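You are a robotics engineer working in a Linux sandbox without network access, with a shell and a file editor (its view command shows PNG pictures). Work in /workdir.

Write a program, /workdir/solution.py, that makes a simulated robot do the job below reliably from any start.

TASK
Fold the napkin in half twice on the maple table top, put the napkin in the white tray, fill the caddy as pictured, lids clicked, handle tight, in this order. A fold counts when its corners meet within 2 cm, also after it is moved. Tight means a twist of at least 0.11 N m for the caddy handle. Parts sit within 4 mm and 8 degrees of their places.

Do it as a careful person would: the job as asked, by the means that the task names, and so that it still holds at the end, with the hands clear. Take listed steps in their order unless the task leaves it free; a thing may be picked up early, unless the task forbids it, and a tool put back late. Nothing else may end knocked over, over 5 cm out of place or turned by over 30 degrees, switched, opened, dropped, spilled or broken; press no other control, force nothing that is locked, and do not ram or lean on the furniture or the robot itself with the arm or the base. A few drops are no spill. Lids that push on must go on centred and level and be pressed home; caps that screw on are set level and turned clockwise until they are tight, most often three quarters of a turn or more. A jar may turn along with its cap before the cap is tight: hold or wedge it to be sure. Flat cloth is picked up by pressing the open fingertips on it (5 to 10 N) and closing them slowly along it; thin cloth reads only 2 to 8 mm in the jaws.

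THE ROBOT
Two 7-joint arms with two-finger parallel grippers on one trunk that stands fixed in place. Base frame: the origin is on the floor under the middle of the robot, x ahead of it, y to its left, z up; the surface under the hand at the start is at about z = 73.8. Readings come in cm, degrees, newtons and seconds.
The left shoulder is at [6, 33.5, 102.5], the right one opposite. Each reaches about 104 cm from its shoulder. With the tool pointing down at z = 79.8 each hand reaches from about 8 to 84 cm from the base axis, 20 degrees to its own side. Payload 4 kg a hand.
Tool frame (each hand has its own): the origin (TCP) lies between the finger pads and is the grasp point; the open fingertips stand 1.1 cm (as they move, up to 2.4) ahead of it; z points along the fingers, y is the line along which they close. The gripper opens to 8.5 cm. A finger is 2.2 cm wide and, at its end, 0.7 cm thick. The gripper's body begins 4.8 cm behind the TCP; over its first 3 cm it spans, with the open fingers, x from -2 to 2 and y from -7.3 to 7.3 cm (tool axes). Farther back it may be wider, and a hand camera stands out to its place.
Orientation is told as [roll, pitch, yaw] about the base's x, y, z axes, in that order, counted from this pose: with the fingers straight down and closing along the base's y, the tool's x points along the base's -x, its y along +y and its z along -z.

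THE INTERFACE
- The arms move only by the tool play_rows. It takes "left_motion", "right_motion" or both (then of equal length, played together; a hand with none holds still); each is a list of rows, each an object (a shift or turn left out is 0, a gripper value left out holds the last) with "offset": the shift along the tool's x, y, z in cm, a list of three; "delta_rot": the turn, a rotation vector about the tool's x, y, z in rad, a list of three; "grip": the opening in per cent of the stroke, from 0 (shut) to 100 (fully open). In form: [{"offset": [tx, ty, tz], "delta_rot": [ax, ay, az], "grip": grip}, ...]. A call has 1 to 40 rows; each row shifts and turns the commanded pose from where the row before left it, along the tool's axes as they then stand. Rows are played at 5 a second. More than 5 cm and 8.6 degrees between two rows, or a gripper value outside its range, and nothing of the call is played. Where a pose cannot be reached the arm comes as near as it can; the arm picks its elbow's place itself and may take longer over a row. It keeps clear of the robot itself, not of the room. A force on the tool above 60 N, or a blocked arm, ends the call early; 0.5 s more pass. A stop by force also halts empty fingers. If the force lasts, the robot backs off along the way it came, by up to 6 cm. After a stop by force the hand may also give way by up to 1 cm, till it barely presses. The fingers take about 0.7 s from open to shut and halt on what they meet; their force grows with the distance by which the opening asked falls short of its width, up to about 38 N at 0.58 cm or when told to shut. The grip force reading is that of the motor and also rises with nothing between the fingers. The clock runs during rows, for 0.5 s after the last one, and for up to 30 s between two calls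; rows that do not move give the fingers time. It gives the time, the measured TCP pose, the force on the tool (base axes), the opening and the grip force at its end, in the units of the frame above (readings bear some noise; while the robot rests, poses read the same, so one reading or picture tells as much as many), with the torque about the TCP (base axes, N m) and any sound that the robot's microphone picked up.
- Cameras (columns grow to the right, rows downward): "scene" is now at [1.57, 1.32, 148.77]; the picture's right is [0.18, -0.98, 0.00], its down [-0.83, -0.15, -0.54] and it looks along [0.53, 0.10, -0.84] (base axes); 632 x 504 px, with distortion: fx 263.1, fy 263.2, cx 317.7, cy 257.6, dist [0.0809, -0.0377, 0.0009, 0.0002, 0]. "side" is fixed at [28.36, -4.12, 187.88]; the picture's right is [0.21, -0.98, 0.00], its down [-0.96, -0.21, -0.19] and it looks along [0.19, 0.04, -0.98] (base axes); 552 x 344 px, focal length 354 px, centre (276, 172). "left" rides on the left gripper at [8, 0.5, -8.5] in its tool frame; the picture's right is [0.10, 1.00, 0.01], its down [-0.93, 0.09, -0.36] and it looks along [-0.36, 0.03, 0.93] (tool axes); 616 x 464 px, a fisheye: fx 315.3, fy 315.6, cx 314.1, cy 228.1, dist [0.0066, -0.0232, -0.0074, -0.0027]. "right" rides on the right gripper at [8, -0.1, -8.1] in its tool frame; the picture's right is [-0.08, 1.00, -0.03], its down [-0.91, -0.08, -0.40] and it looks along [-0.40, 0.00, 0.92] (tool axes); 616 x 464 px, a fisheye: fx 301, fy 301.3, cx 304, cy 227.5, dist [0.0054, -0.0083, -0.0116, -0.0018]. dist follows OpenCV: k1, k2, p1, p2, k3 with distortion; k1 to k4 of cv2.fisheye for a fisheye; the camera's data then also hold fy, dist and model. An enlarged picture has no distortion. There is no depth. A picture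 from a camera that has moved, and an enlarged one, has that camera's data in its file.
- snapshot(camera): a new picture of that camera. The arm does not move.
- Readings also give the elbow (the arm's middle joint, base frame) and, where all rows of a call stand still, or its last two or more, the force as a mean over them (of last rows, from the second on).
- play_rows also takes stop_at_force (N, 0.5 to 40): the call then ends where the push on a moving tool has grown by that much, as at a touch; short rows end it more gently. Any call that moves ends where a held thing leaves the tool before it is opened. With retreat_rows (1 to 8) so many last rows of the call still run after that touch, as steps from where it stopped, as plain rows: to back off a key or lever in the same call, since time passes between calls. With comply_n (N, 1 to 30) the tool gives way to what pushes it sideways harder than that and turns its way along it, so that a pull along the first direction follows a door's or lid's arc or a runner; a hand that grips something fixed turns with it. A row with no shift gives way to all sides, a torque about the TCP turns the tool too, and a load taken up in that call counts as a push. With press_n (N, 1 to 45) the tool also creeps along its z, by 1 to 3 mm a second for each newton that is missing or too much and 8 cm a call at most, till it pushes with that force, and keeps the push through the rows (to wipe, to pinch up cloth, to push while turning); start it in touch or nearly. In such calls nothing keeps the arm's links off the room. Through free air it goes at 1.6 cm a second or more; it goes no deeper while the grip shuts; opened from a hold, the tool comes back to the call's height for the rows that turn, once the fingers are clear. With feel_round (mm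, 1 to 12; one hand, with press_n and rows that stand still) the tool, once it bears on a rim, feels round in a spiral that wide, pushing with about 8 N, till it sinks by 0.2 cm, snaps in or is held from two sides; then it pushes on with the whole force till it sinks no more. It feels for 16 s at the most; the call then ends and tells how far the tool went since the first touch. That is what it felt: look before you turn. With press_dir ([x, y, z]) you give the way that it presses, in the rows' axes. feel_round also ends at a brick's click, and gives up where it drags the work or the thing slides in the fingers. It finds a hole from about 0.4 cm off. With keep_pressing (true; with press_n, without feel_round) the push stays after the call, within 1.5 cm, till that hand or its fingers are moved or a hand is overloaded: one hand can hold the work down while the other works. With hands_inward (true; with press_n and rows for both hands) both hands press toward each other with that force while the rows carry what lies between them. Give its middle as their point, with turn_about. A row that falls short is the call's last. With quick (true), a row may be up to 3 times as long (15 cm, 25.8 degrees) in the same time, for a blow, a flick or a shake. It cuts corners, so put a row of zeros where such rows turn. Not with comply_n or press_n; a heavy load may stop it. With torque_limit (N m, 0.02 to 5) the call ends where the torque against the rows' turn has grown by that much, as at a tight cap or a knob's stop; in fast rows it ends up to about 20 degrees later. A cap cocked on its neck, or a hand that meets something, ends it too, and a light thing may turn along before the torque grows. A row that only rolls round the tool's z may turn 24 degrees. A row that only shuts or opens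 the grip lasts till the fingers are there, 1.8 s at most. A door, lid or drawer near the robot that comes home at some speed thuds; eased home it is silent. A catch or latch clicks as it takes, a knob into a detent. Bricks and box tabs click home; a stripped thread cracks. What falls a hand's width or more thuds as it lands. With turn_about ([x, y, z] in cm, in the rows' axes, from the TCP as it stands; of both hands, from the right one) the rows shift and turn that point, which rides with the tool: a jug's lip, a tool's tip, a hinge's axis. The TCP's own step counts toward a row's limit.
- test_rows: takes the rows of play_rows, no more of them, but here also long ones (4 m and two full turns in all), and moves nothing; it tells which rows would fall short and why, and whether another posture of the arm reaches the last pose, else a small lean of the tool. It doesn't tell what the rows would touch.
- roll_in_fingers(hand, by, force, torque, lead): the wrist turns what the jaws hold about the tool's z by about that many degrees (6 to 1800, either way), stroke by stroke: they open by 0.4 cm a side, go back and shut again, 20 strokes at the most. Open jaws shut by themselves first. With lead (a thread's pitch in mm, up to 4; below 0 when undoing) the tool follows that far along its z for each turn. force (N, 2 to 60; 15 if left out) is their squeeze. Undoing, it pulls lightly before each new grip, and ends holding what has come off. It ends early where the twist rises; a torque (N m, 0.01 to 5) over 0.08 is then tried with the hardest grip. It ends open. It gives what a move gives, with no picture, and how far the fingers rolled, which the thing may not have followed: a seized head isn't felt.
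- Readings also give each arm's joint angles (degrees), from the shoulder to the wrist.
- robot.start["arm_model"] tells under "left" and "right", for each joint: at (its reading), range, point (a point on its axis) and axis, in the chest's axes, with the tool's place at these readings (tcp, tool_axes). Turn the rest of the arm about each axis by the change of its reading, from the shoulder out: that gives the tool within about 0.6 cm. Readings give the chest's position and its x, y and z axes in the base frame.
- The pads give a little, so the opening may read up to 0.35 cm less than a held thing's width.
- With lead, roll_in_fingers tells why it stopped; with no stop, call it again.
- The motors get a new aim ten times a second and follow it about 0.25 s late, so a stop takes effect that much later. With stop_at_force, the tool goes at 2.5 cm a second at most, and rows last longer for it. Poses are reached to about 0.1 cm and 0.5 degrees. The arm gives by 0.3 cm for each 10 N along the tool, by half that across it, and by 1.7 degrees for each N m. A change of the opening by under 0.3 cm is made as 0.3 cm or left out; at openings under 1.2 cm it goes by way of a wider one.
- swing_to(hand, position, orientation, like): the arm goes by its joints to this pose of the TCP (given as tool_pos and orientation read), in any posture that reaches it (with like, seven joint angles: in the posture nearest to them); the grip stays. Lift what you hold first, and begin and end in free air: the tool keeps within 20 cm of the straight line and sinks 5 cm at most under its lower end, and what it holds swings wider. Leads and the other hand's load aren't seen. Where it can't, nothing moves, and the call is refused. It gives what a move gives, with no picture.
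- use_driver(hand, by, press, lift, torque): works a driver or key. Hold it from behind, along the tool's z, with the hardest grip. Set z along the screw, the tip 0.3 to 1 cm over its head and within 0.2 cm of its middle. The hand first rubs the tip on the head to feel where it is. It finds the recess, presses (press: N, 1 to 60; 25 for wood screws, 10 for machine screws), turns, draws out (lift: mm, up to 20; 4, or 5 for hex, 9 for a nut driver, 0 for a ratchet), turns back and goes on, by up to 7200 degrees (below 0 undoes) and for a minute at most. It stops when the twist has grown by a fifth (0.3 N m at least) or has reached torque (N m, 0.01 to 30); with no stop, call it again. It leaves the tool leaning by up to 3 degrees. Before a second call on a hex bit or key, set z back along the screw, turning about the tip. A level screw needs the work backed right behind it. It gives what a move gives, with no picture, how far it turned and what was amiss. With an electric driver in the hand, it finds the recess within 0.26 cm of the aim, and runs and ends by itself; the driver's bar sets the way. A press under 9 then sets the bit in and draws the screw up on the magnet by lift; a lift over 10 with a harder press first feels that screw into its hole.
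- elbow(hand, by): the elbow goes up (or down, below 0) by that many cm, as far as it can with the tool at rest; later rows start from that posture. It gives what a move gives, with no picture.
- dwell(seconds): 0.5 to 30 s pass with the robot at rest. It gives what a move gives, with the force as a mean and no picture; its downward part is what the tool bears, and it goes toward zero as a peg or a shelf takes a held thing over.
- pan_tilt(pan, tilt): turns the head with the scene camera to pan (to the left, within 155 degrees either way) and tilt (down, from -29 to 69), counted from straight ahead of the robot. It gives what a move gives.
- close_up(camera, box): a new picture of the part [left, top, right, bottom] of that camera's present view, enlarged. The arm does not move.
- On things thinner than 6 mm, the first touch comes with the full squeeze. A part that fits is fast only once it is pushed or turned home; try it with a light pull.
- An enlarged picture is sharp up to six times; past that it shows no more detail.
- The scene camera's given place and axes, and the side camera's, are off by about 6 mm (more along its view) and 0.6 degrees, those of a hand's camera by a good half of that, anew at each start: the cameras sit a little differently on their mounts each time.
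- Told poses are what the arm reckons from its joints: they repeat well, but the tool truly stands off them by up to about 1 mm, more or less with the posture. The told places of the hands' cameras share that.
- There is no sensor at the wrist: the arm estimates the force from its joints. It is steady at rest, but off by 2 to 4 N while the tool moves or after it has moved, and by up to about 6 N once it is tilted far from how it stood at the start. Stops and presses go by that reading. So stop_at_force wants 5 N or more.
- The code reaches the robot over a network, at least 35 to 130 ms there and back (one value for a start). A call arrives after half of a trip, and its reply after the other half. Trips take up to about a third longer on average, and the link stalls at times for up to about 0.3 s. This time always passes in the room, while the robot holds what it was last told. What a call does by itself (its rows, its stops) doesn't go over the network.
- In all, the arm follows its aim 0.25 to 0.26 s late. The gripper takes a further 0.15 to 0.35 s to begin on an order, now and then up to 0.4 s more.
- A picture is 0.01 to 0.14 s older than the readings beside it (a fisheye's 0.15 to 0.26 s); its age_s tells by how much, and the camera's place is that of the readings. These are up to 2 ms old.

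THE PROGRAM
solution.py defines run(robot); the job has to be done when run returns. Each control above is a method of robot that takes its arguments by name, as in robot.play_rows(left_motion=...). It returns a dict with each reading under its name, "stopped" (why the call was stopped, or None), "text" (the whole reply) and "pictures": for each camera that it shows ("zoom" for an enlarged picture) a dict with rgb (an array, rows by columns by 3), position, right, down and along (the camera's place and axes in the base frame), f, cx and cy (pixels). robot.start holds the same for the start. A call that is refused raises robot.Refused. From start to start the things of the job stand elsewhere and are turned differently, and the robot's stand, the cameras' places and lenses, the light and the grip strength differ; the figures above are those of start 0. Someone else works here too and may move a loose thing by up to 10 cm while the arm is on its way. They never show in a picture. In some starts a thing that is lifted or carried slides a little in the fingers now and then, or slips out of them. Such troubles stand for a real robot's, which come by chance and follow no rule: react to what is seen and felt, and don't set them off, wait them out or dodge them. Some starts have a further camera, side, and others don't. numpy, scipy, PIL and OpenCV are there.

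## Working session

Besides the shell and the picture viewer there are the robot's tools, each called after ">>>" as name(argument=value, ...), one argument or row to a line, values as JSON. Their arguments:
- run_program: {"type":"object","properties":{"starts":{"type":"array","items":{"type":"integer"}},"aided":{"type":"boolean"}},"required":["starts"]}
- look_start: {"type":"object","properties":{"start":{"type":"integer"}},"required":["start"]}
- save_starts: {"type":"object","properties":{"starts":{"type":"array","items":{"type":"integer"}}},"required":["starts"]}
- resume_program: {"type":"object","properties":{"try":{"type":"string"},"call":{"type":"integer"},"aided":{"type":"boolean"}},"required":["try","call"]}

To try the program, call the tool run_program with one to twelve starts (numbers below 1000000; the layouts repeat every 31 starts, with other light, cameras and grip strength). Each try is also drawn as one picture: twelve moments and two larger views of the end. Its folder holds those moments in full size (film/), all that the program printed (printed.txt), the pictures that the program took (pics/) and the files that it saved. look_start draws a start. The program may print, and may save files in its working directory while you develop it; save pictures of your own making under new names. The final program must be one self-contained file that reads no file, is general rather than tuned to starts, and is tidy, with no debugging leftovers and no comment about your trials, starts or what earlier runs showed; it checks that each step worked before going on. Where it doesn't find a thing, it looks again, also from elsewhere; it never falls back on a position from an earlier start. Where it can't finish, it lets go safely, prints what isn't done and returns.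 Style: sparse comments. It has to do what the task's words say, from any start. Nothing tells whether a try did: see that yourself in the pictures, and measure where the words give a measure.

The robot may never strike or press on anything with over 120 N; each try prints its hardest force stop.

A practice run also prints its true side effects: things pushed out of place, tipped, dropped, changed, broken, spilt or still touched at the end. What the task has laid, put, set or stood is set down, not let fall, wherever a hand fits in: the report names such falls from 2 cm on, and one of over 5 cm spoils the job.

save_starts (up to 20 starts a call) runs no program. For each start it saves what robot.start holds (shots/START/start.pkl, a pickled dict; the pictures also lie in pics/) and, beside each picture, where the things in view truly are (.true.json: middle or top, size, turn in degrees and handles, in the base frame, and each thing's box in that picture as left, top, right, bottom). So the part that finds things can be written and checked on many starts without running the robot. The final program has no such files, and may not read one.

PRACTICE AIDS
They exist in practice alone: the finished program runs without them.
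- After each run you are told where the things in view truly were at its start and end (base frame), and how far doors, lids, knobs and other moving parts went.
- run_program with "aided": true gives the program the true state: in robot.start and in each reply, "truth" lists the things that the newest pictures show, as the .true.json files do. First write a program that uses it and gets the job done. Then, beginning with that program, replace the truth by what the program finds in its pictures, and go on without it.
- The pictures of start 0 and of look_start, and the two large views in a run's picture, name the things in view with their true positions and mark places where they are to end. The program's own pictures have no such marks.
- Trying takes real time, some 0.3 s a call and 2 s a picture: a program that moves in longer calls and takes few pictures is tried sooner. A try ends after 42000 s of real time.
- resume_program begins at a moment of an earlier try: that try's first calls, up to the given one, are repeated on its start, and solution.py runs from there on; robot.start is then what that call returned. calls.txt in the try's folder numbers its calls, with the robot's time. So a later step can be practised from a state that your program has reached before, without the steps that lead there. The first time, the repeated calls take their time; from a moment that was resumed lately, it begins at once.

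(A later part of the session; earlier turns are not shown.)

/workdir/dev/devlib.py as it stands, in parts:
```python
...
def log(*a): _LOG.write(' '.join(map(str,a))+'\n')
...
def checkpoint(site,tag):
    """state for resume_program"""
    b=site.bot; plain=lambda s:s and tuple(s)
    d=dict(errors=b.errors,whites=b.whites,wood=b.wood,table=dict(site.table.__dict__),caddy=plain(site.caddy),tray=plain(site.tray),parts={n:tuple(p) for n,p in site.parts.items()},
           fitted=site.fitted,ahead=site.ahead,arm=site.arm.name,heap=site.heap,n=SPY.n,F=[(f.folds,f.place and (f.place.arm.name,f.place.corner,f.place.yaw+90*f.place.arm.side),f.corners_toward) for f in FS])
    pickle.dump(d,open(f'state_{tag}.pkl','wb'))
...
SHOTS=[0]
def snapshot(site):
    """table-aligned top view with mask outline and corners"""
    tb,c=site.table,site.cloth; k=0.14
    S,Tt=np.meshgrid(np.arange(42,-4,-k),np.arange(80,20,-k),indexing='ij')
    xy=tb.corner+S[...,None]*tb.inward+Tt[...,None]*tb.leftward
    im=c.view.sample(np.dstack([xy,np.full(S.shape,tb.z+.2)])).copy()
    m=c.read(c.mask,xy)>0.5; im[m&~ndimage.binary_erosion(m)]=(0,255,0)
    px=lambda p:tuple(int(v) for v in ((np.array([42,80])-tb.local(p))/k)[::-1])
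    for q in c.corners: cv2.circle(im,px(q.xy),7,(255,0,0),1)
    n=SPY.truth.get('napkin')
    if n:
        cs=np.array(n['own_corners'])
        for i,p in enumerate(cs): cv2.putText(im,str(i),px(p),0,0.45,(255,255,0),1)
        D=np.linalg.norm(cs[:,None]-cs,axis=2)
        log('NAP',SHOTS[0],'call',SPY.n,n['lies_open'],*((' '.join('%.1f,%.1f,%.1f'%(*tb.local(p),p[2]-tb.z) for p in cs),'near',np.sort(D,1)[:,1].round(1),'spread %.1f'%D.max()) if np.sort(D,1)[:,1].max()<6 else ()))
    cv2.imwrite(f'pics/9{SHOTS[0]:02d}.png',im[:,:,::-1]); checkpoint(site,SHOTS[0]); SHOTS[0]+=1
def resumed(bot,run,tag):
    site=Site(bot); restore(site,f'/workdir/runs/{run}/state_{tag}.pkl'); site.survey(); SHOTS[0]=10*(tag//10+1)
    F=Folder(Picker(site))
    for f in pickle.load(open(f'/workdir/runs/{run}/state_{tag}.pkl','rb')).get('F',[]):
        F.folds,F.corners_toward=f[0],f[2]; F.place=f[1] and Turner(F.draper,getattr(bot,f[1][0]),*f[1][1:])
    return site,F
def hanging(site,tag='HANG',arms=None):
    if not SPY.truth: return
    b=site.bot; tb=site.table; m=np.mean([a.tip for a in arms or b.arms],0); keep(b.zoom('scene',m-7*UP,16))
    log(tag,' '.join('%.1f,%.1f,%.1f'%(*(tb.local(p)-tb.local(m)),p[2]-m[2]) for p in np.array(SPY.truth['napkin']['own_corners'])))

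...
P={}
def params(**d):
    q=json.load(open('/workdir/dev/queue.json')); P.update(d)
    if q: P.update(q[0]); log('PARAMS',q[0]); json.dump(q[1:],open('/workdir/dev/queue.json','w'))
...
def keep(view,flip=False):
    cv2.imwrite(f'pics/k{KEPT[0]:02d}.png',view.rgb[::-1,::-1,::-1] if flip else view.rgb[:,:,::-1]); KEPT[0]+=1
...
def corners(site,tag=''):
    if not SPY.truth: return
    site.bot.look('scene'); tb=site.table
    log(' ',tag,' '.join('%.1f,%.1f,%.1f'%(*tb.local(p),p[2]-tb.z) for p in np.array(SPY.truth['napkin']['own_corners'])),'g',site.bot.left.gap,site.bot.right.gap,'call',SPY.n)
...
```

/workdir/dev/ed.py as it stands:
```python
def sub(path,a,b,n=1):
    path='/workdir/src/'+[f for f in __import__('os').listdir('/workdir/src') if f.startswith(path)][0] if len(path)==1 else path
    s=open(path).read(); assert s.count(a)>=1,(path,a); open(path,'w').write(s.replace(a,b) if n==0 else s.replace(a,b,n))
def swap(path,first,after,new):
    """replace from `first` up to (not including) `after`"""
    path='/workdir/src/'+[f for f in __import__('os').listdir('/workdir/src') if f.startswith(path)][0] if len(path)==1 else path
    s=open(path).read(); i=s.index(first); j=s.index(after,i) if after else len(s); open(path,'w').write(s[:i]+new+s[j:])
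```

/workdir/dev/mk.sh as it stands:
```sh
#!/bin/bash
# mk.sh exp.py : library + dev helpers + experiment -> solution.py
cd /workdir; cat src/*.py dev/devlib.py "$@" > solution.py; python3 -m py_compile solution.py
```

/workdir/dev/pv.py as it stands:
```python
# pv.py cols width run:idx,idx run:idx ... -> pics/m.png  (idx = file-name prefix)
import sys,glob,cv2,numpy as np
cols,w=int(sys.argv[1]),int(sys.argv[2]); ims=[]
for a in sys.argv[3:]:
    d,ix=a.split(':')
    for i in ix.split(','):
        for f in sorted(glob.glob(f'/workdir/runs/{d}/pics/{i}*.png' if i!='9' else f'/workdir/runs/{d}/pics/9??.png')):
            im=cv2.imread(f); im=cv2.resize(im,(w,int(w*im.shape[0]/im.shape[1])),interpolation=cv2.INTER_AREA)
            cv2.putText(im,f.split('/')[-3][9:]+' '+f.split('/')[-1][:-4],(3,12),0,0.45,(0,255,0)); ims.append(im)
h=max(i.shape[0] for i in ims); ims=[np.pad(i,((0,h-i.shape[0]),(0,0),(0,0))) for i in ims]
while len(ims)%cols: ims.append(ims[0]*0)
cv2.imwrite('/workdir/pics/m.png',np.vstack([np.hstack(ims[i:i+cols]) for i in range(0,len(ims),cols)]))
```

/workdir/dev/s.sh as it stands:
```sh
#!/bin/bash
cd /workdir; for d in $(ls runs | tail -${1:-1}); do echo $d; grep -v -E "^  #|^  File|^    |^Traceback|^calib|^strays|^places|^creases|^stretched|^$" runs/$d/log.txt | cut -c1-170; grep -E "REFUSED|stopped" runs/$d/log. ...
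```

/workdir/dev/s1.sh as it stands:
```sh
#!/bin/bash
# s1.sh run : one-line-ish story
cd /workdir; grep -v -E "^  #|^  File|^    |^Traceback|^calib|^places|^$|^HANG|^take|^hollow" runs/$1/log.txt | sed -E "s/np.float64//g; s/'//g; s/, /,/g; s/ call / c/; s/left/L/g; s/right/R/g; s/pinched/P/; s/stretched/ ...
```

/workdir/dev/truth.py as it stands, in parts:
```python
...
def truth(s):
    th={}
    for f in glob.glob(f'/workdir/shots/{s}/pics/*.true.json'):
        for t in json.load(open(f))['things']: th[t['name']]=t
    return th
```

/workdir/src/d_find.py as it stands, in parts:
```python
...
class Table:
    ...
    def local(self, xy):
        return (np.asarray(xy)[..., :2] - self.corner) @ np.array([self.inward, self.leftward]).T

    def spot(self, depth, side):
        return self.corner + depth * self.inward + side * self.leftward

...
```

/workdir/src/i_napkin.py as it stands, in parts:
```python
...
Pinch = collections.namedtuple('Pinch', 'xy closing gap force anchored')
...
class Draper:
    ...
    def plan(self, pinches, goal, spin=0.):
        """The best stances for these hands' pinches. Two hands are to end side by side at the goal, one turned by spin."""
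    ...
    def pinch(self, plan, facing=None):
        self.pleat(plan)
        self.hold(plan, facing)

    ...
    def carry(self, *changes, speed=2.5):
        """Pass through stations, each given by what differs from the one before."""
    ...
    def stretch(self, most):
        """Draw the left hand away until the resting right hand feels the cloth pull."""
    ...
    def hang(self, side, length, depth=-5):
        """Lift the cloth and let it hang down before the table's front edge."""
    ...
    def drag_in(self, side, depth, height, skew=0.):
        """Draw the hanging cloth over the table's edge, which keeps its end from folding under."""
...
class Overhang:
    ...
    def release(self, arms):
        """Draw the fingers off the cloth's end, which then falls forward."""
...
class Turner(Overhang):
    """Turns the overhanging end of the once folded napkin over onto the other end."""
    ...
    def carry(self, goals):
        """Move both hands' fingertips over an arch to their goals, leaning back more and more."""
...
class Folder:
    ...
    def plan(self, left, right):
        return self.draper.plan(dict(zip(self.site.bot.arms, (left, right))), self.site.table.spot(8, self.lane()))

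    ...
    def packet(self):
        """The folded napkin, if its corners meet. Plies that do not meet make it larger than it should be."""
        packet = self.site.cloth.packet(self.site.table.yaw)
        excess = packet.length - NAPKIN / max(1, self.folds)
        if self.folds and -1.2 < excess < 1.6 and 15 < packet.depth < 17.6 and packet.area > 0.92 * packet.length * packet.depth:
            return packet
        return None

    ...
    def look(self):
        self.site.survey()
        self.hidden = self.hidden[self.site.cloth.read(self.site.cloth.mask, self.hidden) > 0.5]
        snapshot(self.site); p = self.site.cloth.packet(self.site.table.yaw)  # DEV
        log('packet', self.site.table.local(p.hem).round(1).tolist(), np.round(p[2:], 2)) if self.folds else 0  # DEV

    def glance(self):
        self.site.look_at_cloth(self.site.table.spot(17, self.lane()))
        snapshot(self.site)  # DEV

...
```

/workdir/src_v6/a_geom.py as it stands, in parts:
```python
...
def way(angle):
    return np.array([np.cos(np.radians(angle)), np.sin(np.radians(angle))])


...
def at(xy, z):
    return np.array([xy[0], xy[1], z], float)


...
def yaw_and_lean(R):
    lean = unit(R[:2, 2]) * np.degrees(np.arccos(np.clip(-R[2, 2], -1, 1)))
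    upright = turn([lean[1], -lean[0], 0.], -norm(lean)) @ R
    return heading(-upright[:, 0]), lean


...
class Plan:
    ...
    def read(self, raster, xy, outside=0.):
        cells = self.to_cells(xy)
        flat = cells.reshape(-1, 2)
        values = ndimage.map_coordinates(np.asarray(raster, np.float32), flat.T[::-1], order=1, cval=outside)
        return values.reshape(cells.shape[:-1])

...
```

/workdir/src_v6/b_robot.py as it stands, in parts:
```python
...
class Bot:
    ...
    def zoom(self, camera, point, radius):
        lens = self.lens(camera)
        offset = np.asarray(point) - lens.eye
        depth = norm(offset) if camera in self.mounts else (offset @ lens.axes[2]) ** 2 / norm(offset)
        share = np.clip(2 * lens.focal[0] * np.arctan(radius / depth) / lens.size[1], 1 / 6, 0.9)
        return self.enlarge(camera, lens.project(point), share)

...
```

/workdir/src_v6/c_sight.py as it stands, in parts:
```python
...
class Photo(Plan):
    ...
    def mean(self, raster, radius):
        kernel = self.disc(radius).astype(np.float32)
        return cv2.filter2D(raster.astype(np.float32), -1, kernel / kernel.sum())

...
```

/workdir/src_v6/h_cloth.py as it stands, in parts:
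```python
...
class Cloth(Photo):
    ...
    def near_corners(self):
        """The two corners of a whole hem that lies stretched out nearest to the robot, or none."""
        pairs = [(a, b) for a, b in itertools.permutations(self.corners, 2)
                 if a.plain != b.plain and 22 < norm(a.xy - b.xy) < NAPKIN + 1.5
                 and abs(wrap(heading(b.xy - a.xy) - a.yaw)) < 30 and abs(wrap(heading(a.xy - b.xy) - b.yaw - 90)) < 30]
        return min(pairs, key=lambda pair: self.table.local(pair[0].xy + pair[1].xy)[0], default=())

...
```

View /workdir/pics/m.png

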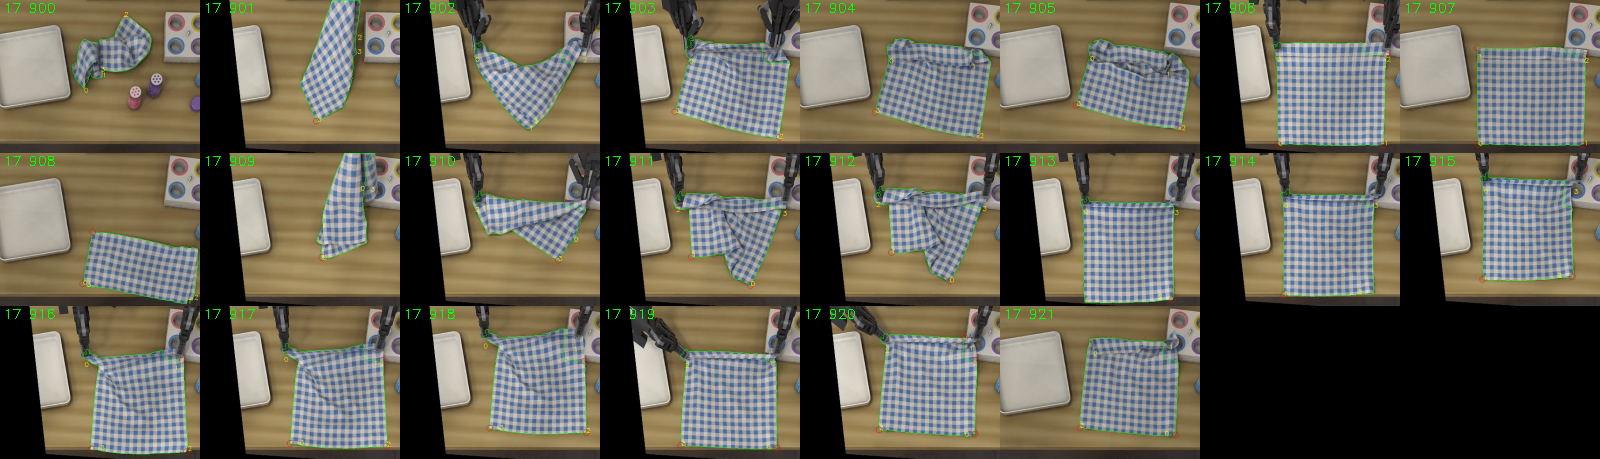

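```bash
cd /workdir && dev/s1.sh 083_start29; python3 dev/pv.py 8 200 083_start29:9
```

```text
CHECK z -0.03 9 [0.06 0.14 0.09 0.07 0.05 0.08 0.21 0.14 0.09]|N0 c23 0.21|lane 43.55713906605132|strays {yellow shaker: 0,pink shaker: 0,pink lid: 0,yellow lid: 0}|strays {yellow shaker: 0,pink lid: 0,yellow lid: 0}|strays {yellow shaker: 0,yellow lid: 0}|strays {yellow lid: 0}|P 1 [(R,[27.1,35.3],0.6)]|N1 c75 0.18|P 1 [(L,[13.0,41.7],0.48)]|str 24.0 -> 31.0 pull 0.1 1|N2 c87 0.44|P 1 [(R,[5.6,41.0],0.6)]|str 23.7 -> 27.5 pull 2.7 1|N3 c104 0.81|N4 c106 0.84|N5 c120 0.85|creases [-66,-66]|P 6 [(L,[15.3,56.6],0.48),(R,[14.5,32.7],0.56)]|str 23.2 -> 25.5 pull 1.0 8|N6 c152 0.52 -2.1,67.0,-1.2 3.2,35.1,0.0 4.7,34.0,0.0 -1.9,64.8,-0.4 near [2.3 1.8 1.8 2.3] spread 33.7|packet [[-3.1,66.7],[3.1,33.6]] [ 33.62  16.34 535.43]|P 1 [(L,[12.9,65.3],0.16)]|N7 c160 0.21|N8 c174 0.22|P 0 [(R,[19.6,41.9],0.24)]|N9 c182 0.18|P 0 [(L,[13.8,47.7],0.2)]|str 24.0 -> 30.9 pull 0.1 1|N10 c194 0.45|P 1 [(R,[6.2,46.4],0.68)]|str 19.8 -> 27.8 pull 2.4 1|N11 c213 0.56|N12 c215 0.55|P 1 [(L,[4.9,38.9],0.6)]|str 24.4 -> 27.4 pull 2.0 1|N13 c231 0.67|N14 c233 0.66|N15 c235 0.67|P 19 [(R,[4.3,54.5],0.16)]|str 23.6 -> 27.0 pull 2.7 1|N16 c254 0.76|N17 c256 0.76|N18 c258 0.75|P 2 [(L,[4.3,34.0],0.56)]|str 24.5 -> 27.4 pull 1.5 1|N19 c274 0.75|N20 c276 0.76|N21 c278 0.75|N22 c292 0.77|P 13 [(L,[4.4,55.1],0.52),(R,[32.1,54.5],0.36)]|str 27.8 -> 29.1 pull 2.4 1|N23 c305 0.78|N24 c307 0.76|N25 c309 0.77|N26 c327 0.81|NAPKIN FAILED the napkin does not lie folded in the tray|
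```

View /workdir/pics/m.png

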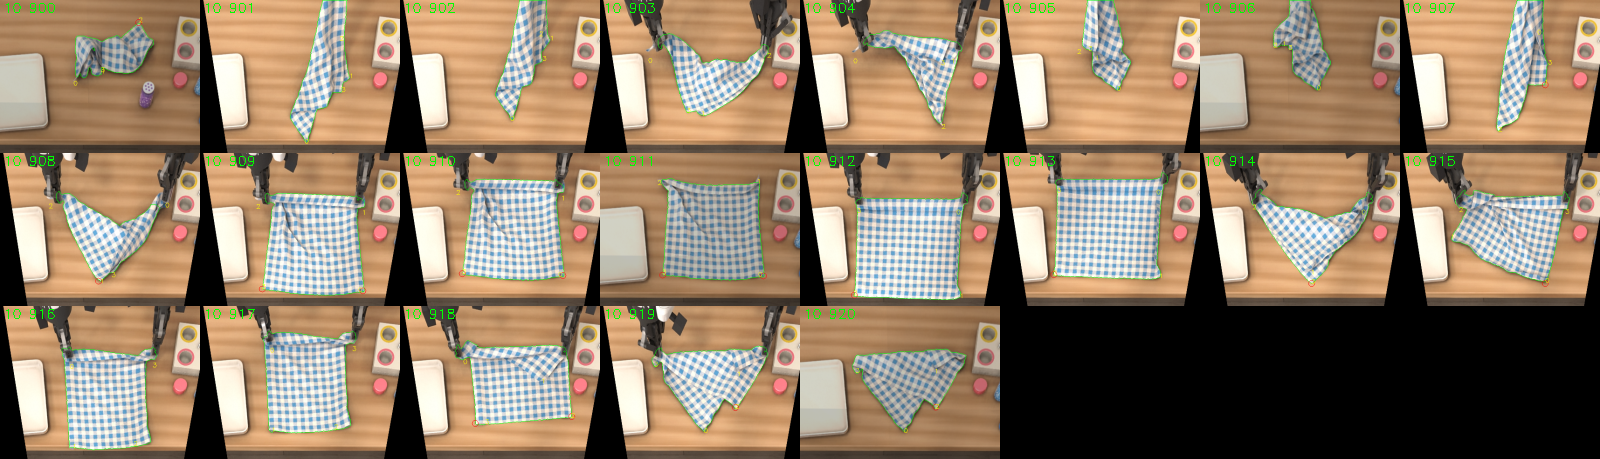

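```bash
cd /workdir && dev/s1.sh 083_start10; python3 dev/pv.py 8 200 083_start10:9; cp pics/m.png pics/m2.png
```

```text
CHECK z 0.02 9 [0.08 0.1  0.08 0.1  0.09 0.13 0.15 0.11 0.18]|N0 c23 0.23|lane 46.6687004210225|strays {purple shaker: 0}|P 3 [(R,[32.4,40.7],0.72)]|N1 c42 0.25|N2 c44 0.19|P 16 [(L,[9.3,46.8],0.49)]|str 24.0 -> 30.9 pull 0.0 1|N3 c57 0.33|P 0 [(R,[9.4,46.1],0.2)]|str 19.2 -> 27.6 pull 2.2 1|N4 c74 0.27|P 62 [(L,[8.3,38.6],0.59)]|carried [(R,1.8,7),(L,1.0,3)]|str 14.8 -> 16.8 pull 14.8 1|N5 c95 0.16|N6 c109 0.24|P 2 [(R,[18.2,48.2],0.16)]|N7 c117 0.24|P 15 [(L,[5.6,48.9],0.88)]|str 24.0 -> 31.1 pull 0.1 1|N8 c129 0.33|P 0 [(R,[6.3,47.9],0.65)]|str 20.4 -> 26.4 pull 2.4 1|N9 c146 0.69|N10 c148 0.69|N11 c162 0.78|P 19 [(L,[8.8,60.1],0.56),(R,[8.4,32.2],0.56)]|str 26.9 -> 30.5 pull 4.0 1|N12 c175 0.78|N13 c177 0.78|P 19 [(L,[6.0,60.2],0.68)]|str 33.4 -> 33.1 pull 0.0 0|N14 c192 0.38|P 0 [(R,[5.8,44.5],0.52)]|str 23.8 -> 30.9 pull 1.4 1|N15 c208 0.55|P 18 [(L,[4.6,39.5],0.49)]|str 19.0 -> 24.7 pull 4.5 1|N16 c225 0.62|N17 c227 0.62|P 1 [(R,[4.8,49.0],0.79)]|str 23.8 -> 30.7 pull 1.6 1|N18 c243 0.56|P 16 [(L,[10.3,56.5],0.43)]|str 25.1 -> 30.9 pull 0.6 1|N19 c259 0.4|N20 c273 0.43|NAPKIN FAILED the napkin does not lie folded in the tray|
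```

View /workdir/pics/m2.png

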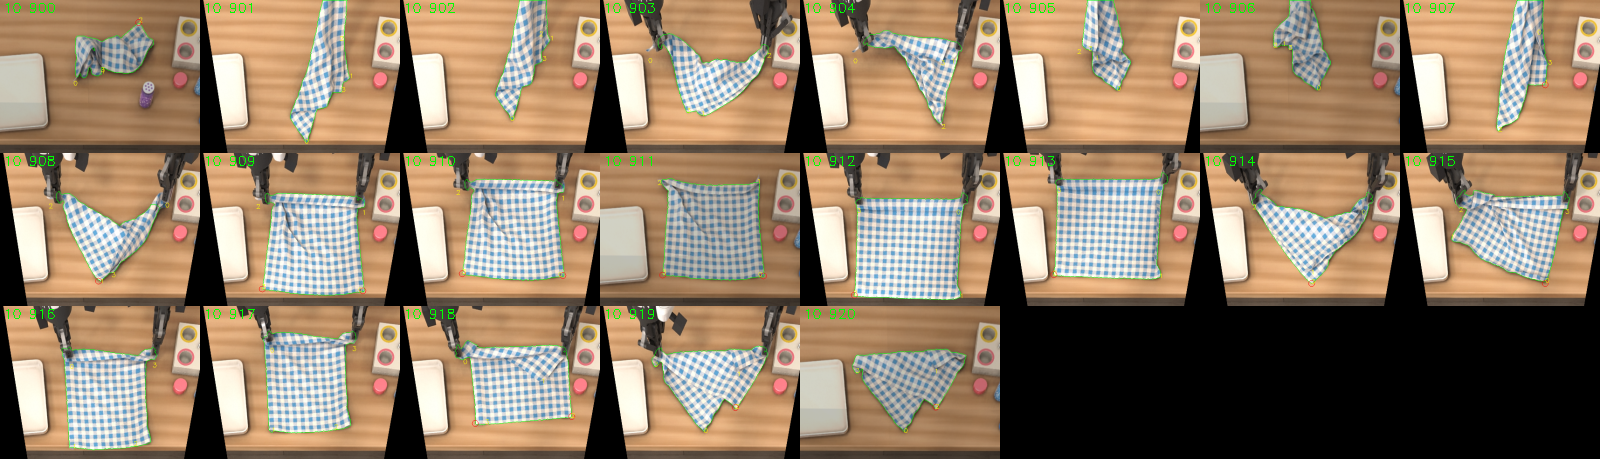

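```bash
cd /workdir
for d in runs/0{59,60,61,62,63,64,76,77,78,79,80,83}_*; do awk -v d=${d:5} '/^creases/{f=1} f&&/^pinched/{p=$0} f&&/^HANG/{h=$0} f&&/^NAP/{ if ($0~/near/) {gsub(/.*left.,/,"",p); gsub(/[\[\](),]|.right./,"",p); print d,p,"|",h,"|",$6,$7,$8,$9,$11,$12,$13,$14}; f=0;h=""}' $d/log.txt; done | cut -c1-230; dev/s1.sh 083_start23 | cut -c1-500;  dev/s1.sh 083_start19 | cut -c1-900; dev/s1.sh 083_start22 | cut -c1-2200
```

```text
059_start7  0.2  0.04 | HANG -1.3,16.4,-13.4 4.6,14.3,-13.5 2.8,-13.7,-17.2 -0.2,-14.8,-14.3 | 5.3,61.9,1.1 1.2,30.6,-0.0 4.6,29.5,0.2 open near [0.8 0.8 3.6
060_start1  array23.4 52.6 0.15  array21.7 28.7 0.41 | HANG -0.9,15.7,-14.4 0.1,15.5,-14.4 1.4,-16.0,-14.8 0.4,-15.5,-14.6 | 4.8,56.2,0.7 4.6,56.2,0.6 4.1,24.2,0.2 4.2,24.5,0.2 [0.2 0.2 0.4 0.4]
060_start25  array19.4 57.  0.44  array21.8 33.1 0.53 | HANG -1.5,16.8,-13.2 0.1,15.6,-14.9 1.8,-15.6,-14.9 -0.4,-15.0,-15.1 | 5.6,63.3,0.3 4.2,61.9,0.5 4.9,29.9,0.1 3.9,31.3,0.7 [2.1 2.1 1.8 1.8]
061_start2  21.5 57.0 0.19  21.3 33.0 0.53 | HANG 0.4,16.1,-14.7 -0.7,15.0,-14.5 -0.2,-16.0,-14.7 2.1,-15.0,-14.1 | 4.2,61.6,0.5 4.6,60.4,0.7 4.5,29.0,0.5 4.5,29.4,0.0 [1.2 1.2 0.6 0.6]
061_start25  21.2 58.0 0.2  21.5 34.0 0.4 | HANG 0.8,-16.1,-14.6 0.9,15.9,-14.6 -0.2,16.0,-14.8 0.6,-15.1,-14.5 | 4.7,30.2,0.4 4.2,62.2,0.1 4.2,62.5,0.1 4.9,31.1,0.5 [0.9 0.3 0.3 0.9]
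061_start7  20.3 55.4 0.2  21.8 32.7 0.2 | HANG 1.1,-15.8,-14.5 1.2,15.2,-14.2 -0.3,17.3,-13.0 0.7,-14.8,-14.5 | 4.4,28.6,-0.0 4.1,60.2,-0.0 5.3,61.9,-0.0 4.4,29.3,0.1 [0.7 2.1 2.1 0.7]
062_start25  21.2 58.1 0.44  21.5 34.0 0.48 | HANG 0.4,-16.7,-14.5 1.0,15.3,-15.8 -0.1,15.3,-16.0 0.5,-15.8,-14.4 | 2.4,25.7,0.4 -2.0,57.2,-2.4 -2.6,57.6,-1.3 2.4,26.6,0.5 [0.9 1.3 1.3 0.9]
077_start25  21.5 58.9 0.48  20.5 34.8 0.44 | HANG 0.2,-16.3,-14.5 -0.3,15.9,-14.6 0.6,16.1,-14.3 0.9,-16.0,-14.5 | -2.6,30.1,-1.3 2.1,61.8,0.1 2.3,62.1,0.1 -2.1,30.4,-2.2 [1.1 0.4 0.4 1.1]
078_start25  21.2 57.6 0.44  21.4 34.4 0.2 | HANG 2.3,-14.8,-14.6 1.9,12.5,-8.5 0.6,17.8,-11.4 0.6,-13.7,-14.5 | -2.2,30.8,-0.2 3.8,60.8,0.1 5.3,63.1,0.1 -1.9,32.3,-0.2 [1.5 2.8 2.8 1.5]
078_start25  21.7 57.7 0.2  21.6 34.4 0.2 | HANG -0.7,15.6,-14.4 0.2,15.6,-14.8 2.9,-15.4,-14.2 0.4,-15.9,-14.8 | 2.7,61.3,0.3 2.2,61.6,0.4 -2.2,30.0,-0.5 -2.3,30.2,-0.2 [0.7 0.7 0.4 0.4]
080_start14  15.9 52.6 0.6  15.4 31.0 0.2 | HANG 1.8,15.5,-14.6 0.6,14.9,-14.6 -0.5,-16.4,-14.6 1.3,-14.6,-14.2 | -2.0,62.2,-0.7 -2.3,60.9,-0.7 2.6,29.4,0.2 2.7,31.2,-0.0 [1.4 1.4 1.8 1.8]
083_start17  14.5 52.3 0.15  14.5 29.0 0.65 | HANG -1.1,16.3,-14.8 -0.3,-15.3,-15.1 1.9,-16.2,-14.0 1.0,15.5,-14.8 | 2.4,55.0,0.4 -3.3,23.6,-0.2 -2.0,21.7,-0.7 1.9,53.9,-0.0 [1.2 2.4 2.4 1.2]
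083_start29  15.3 56.6 0.48  14.5 32.7 0.56 | HANG 2.2,15.0,-14.5 4.2,-15.8,-13.6 -0.7,-18.0,-12.5 0.1,13.2,-14.4 | -2.1,67.0,-1.2 3.2,35.1,0.0 4.7,34.0,0.0 -1.9,64.8,-0.4 [2.3 1.8 1.8 2.3]
CHECK z 0.10 9 [0.06 0.06 0.12 0.07 0.11 0.06 0.07 0.04 0.09]|N0 c23 0.22|lane 45.43308556522325|strays {purple shaker: 7,purple lid: 5}|PRINT 97 the purple lid is not where it was seen; trying again|PRINT 182 the purple lid is not where it was seen; trying again|PRINT 267 the purple lid is not where it was seen; trying again|PRINT 352 the purple lid is not where it was seen; trying again|PRINT 437 the purple lid is not where it was seen; trying again|PRINT 522 the purple lid is not where it was
CHECK z 0.01 8 [0.04 0.03 0.11 0.1  0.08 0.1  0.02 0.01]|N0 c23 0.22|lane 45.000610695199946|strays {wooden handle: 3}|P 7 [(L,[22.0,55.0],0.32)]|N1 c41 0.1|N2 c56 0.17|strays {purple lid: 0}|P 15 [(R,[22.0,33.5],1.04)]|PRINT 75 the napkin is not to be seen; looking again|NAPKIN FAILED the napkin is not to be seen|
CHECK z 0.04 9 [0.11 0.05 0.06 0.11 0.02 0.11 0.13 0.06 0.11]|N0 c23 0.19|lane 44.5375639498007|strays {purple lid: 0,yellow lid: 0}|strays {yellow lid: 0}|P 1 [(L,[26.1,43.6],0.31)]|N1 c53 0.1|N2 c67 0.16 36.6,45.9,0.1 31.4,48.7,0.3 25.9,49.0,0.1 32.6,51.8,5.0 near [5.9 5.5 5.5 5.7] spread 11.1|P 0 [(L,[28.3,50.2],0.36)]|N3 c75 0.11|N4 c89 0.17 30.6,43.6,0.2 32.9,46.7,0.4 33.0,53.8,0.1 33.2,50.6,3.9 near [3.9 3.9 5.  5. ] spread 10.5|P 1 [(L,[30.5,53.7],0.57)]|N5 c97 0.1 25.3,45.3,5.4 30.1,44.9,6.0 30.1,49.4,21.2 31.6,49.0,25.4 near [4.9 4.9 4.5 4.5] spread 21.3|N6 c111 0.17 25.8,43.1,0.4 29.9,44.1,0.1 33.4,49.9,0.1 33.1,48.6,4.2 near [4.3 4.3 4.3 4.3] spread 10.2|P 1 [(L,[30.8,52.1],0.68)]|N7 c119 0.11|N8 c133 0.16|P 2 [(L,[36.5,52.3],0.0)]|N9 c153 0.16|P 0 [(L,[36.8,42.7],0.16)]|slipped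 [L]|PRINT 162 the napkin slipped out of the fingers; looking again|N10 c171 0.16|P 2 [(L,[36.5,52.3],0.0)]|N11 c191 0.16|P 0 [(L,[36.8,42.7],0.0)]|N12 c210 0.16|P 2 [(L,[38.4,46.0],0.0)]|N13 c229 0.16|P 2 [(L,[32.0,52.5],0.39)]|N14 c237 0.1|N15 c251 0.15|P 2 [(L,[24.2,49.3],0.21)]|N16 c259 0.12|N17 c273 0.17|P 3 [(L,[23.3,46.8],0.31)]|N18 c281 0.29|P 63 [(R,[8.1,42.2],0.6)]|str 24.0 -> 31.0 pull -0.1 1|N19 c293 0.47|P 0 [(L,[5.8,44.9],0.52)]|str 21.9 -> 28.1 pull 1.1 1|N20 c309 0.57|N21 c311 0.56|P 63 [(R,[5.7,48.9],0.21)]|carried [(L,0.0,0),(R,1.9,1)]|str 21.7 -> 25.9 pull 2.5 1|N22 c328 0.71|N23 c330 0.7|P 2 [(L,[4.8,43.3],0.23)]|str 24.1 -> 30.9 pull 0.4 1|N24 c346 0.51|P 63 [(R,[7.9,44.1],0.23)]|carried [(L,0.0,0),(R,1.8,1)]|str 19.7 -> 26.7 pull 3.0 1|N25 c363 0.31|N26 c377 0.31|NAPKIN FAILED the napkin does not lie folded in the tray|hole 0.2722404|twists [0.   0.13 0.25] 0.13|twists [0.   0.13 0.25 0.02 0.12 0.1  0.06 0.29 0.19] 0.18|slid (shaker,yellow) (array([0.35,0.02]),0.79)|PRINT 545 the yellow shaker slid in the fingers; trying again|END caddy 0.6 -6 H 0.00/7.0 S 0.16/3.8 0.11/3.8 0.07/3.8 0.12/3.8 L 0.16/6.8 0.11/6.8 0.07/6.8 0.12/6.8|
```

```bash
cd /workdir
cat > /tmp/e.py <<'E'
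exec(open('dev/ed.py').read())
sub('dev/devlib.py',"checkpoint(site,SHOTS[0]); SHOTS[0]+=1","checkpoint(site,SHOTS[0]); dump(site,SHOTS[0]); SHOTS[0]+=1")
sub('dev/devlib.py',"def resumed(bot","""def dump(site,tag):
    d=dict(site.cloth.view.__dict__); d['rgb']=cv2.imencode('.jpg',d['rgb'],[cv2.IMWRITE_JPEG_QUALITY,98,cv2.IMWRITE_JPEG_SAMPLING_FACTOR,cv2.IMWRITE_JPEG_SAMPLING_FACTOR_444])[1]
    pickle.dump((d,SPY.truth.get('napkin')),open(f'view_{tag}.pkl','wb'))
def resumed(bot""")
E
python3 /tmp/e.py
cat > dev/u2.py <<'E'
@guarded
def run(bot):
    params(run='083_start17',tag=4,centre=2.3,gap=4.0,pitch=30,high=1.6,back=3.5)
    site,F=resumed(bot,P['run'],P['tag']); tb=site.table; L,R=bot.arms; D=F.draper
    a,b=site.cloth.near_corners()
    pin=[Pinch(c.xy+P['centre']*way(c.yaw+90*e)+0.85*way(c.yaw+90*(1-e)),c.yaw+90*e,P['gap'],14,True) for c,e in ((a,1),(b,0))]
    D.pinch(min(F.plan(*pin),F.plan(*pin[::-1]),key=lambda p:p.cost)); corners(site,'pinched')
    lane=F.lane()
    D.hang(lane,33,8); D.stretch(31); D.carry(dict(xy=tb.spot(-5,lane))); hanging(site)
    D.drag_in(lane,14,5); D.carry(dict(xy=tb.spot(23,lane),height=10,pitch=-10),speed=1.5)
    F.glance(); corners(site,'half'); hem=site.cloth.packet(tb.yaw); log('hem',tb.local(hem.hem).round(1).tolist(),[tb.local(c.xy).round(1).tolist() for c in site.cloth.near_corners()])
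    goal=hem.hem.mean(0)+P['back']*way(hem.yaw)
    D.carry(*[dict(xy=goal+d*way(hem.yaw),height=h,yaw=hem.yaw,pitch=P['pitch']*(1-d/14)) for d,h in ((14,11.5),(11.5,11),(8.5,9),(5.3,5.8),(2.4,3.2),(0,P['high']))],speed=1.5)
    F.glance(); corners(site,'over'); log('tips',[tb.local(x.tip).round(1).tolist() for x in bot.arms],[round(yaw_and_lean(x.axes)[1]@tb.inward) for x in bot.arms])
    Turner(D,L,goal,0).release(bot.arms)
    F.folds=1; F.look(); keep(bot.zoom('scene',at(goal+4*tb.inward,tb.z),15))
E
echo '[{}]' > dev/queue.json; dev/mk.sh dev/u2.py
```

```text
(no output)
```

>>> resume_program(
  try="083_start17",
  call=106,
  aided=true,
)

```text
start 17: the program ran to its end; ended at 237 s after 21 calls; force stops 0; side effects: ws napkin is still touched; picture: runs/084_start17/film.png
truly, at the start (base frame, cm): napkin middle [57.1, 2.0, 76.0], its own corners [[47.2, 8.8, 75.3], [51.8, 3.3, 74.3], [69.9, -3.5, 74.9], [53.5, 3.7, 75.6]], 24% lying open; maple table top top [67.6, 37.4, 74.3], turned -90.0 degrees; tray top [53.9, 24.6, 74.7], turned -81.0 degrees; sprinkle caddy middle [62.5, -21.9, 76.1], turned 179.0 degrees; pink sprinkle shaker middle [43.7, -6.3, 77.3], turned -77.0 degrees; blue sprinkle shaker middle [50.3, -26.5, 77.3], turned -151.0 degrees; yellow sprinkle shaker middle [36.4, -38.7, 77.3], turned -73.0 degrees; purple sprinkle shaker middle [47.3, -12.1, 77.3], turned -29.0 degrees; pink shaker lid middle [44.8, -36.2, 75.0], turned -97.0 degrees; blue shaker lid middle [55.1, -37.4, 75.0], turned -106.0 degrees; yellow shaker lid middle [61.0, -34.9, 75.0], turned -29.0 degrees; purple shaker lid middle [43.2, -25.1, 75.0], turned -111.0 degrees; caddy handle middle [70.9, -40.4, 75.7], turned 50.0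 degrees; white tray middle [53.9, 24.6, 75.3], turned -81.0 degrees
truly, at the end (base frame, cm): napkin middle [50.8, -6.5, 74.9], its own corners [[56.0, 7.4, 74.9], [53.7, -17.5, 74.4], [36.8, -19.9, 76.4], [42.0, 11.0, 74.9]], 64% lying open; maple table top top [67.6, 37.4, 74.3], turned -90.0 degrees; tray top [53.9, 24.6, 74.7], turned -81.0 degrees; sprinkle caddy middle [64.8, -22.5, 76.1], turned 173.0 degrees; pink sprinkle shaker middle [67.7, -34.2, 77.3], turned -148.0 degrees; blue sprinkle shaker middle [50.3, -26.5, 77.3], turned -151.0 degrees; yellow sprinkle shaker middle [36.4, -38.7, 77.3], turned -73.0 degrees; purple sprinkle shaker middle [49.6, -40.0, 77.3], turned -59.0 degrees; pink shaker lid middle [44.8, -36.2, 75.0], turned -97.0 degrees; blue shaker lid middle [55.1, -37.4, 75.0], turned -106.0 degrees; yellow shaker lid middle [61.0, -34.9, 75.0], turned -29.0 degrees; purple shaker lid middle [39.7, -29.9, 75.0], turned -111.0 degrees; caddy handle middle [70.9, -40.4, 75.7], turned 50.0 degrees; white pack middle [43.9, 49.2, 75.3], turned -53.0 degrees; pink pack middle [46.0, 58.4, 75.3], turned -88.0 degrees; pink pretzel box left front ear middle [43.5, 72.4, 74.4], turned to -0.0 degrees (shut 90.0, open 0.0)
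truly, parts that move: pink pretzel box left front ear turns from 90 (shut) to 0 (open) degrees: -0 at the start, -0 to -0 on the way, -0 at the end
```

```bash
cd /workdir && dev/s.sh 1; python3 dev/pv.py 4 380 $(ls runs | tail -1):k00,910,911,k01
```

```text
084_start17
PARAMS {}
pinched 5 [('left', [10.2, 56.0], 0.61), ('right', [3.0, 26.8], 0.15)]
  pinched 23.0,53.4,0.6 20.9,28.5,0.1 3.9,25.8,-0.0 11.5,56.2,-0.0 g 0.61 0.15 call 122
slipped ['left']
<run_path>.Slipped: the napkin slipped out of the fingers
  #123 stopped in row 4 (left hand): the held thing left the tool; the commanded pose is now the measured one
 t237.0 
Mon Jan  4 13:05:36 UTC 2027Traceback (most recent call last):
  File "/workdir/dev/pv.py", line 10, in <module>
    h=max(i.shape[0] for i in ims); ims=[np.pad(i,((0,h-i.shape[0]),(0,0),(0,0))) for i in ims]
ValueError: max() iterable argument is empty
```

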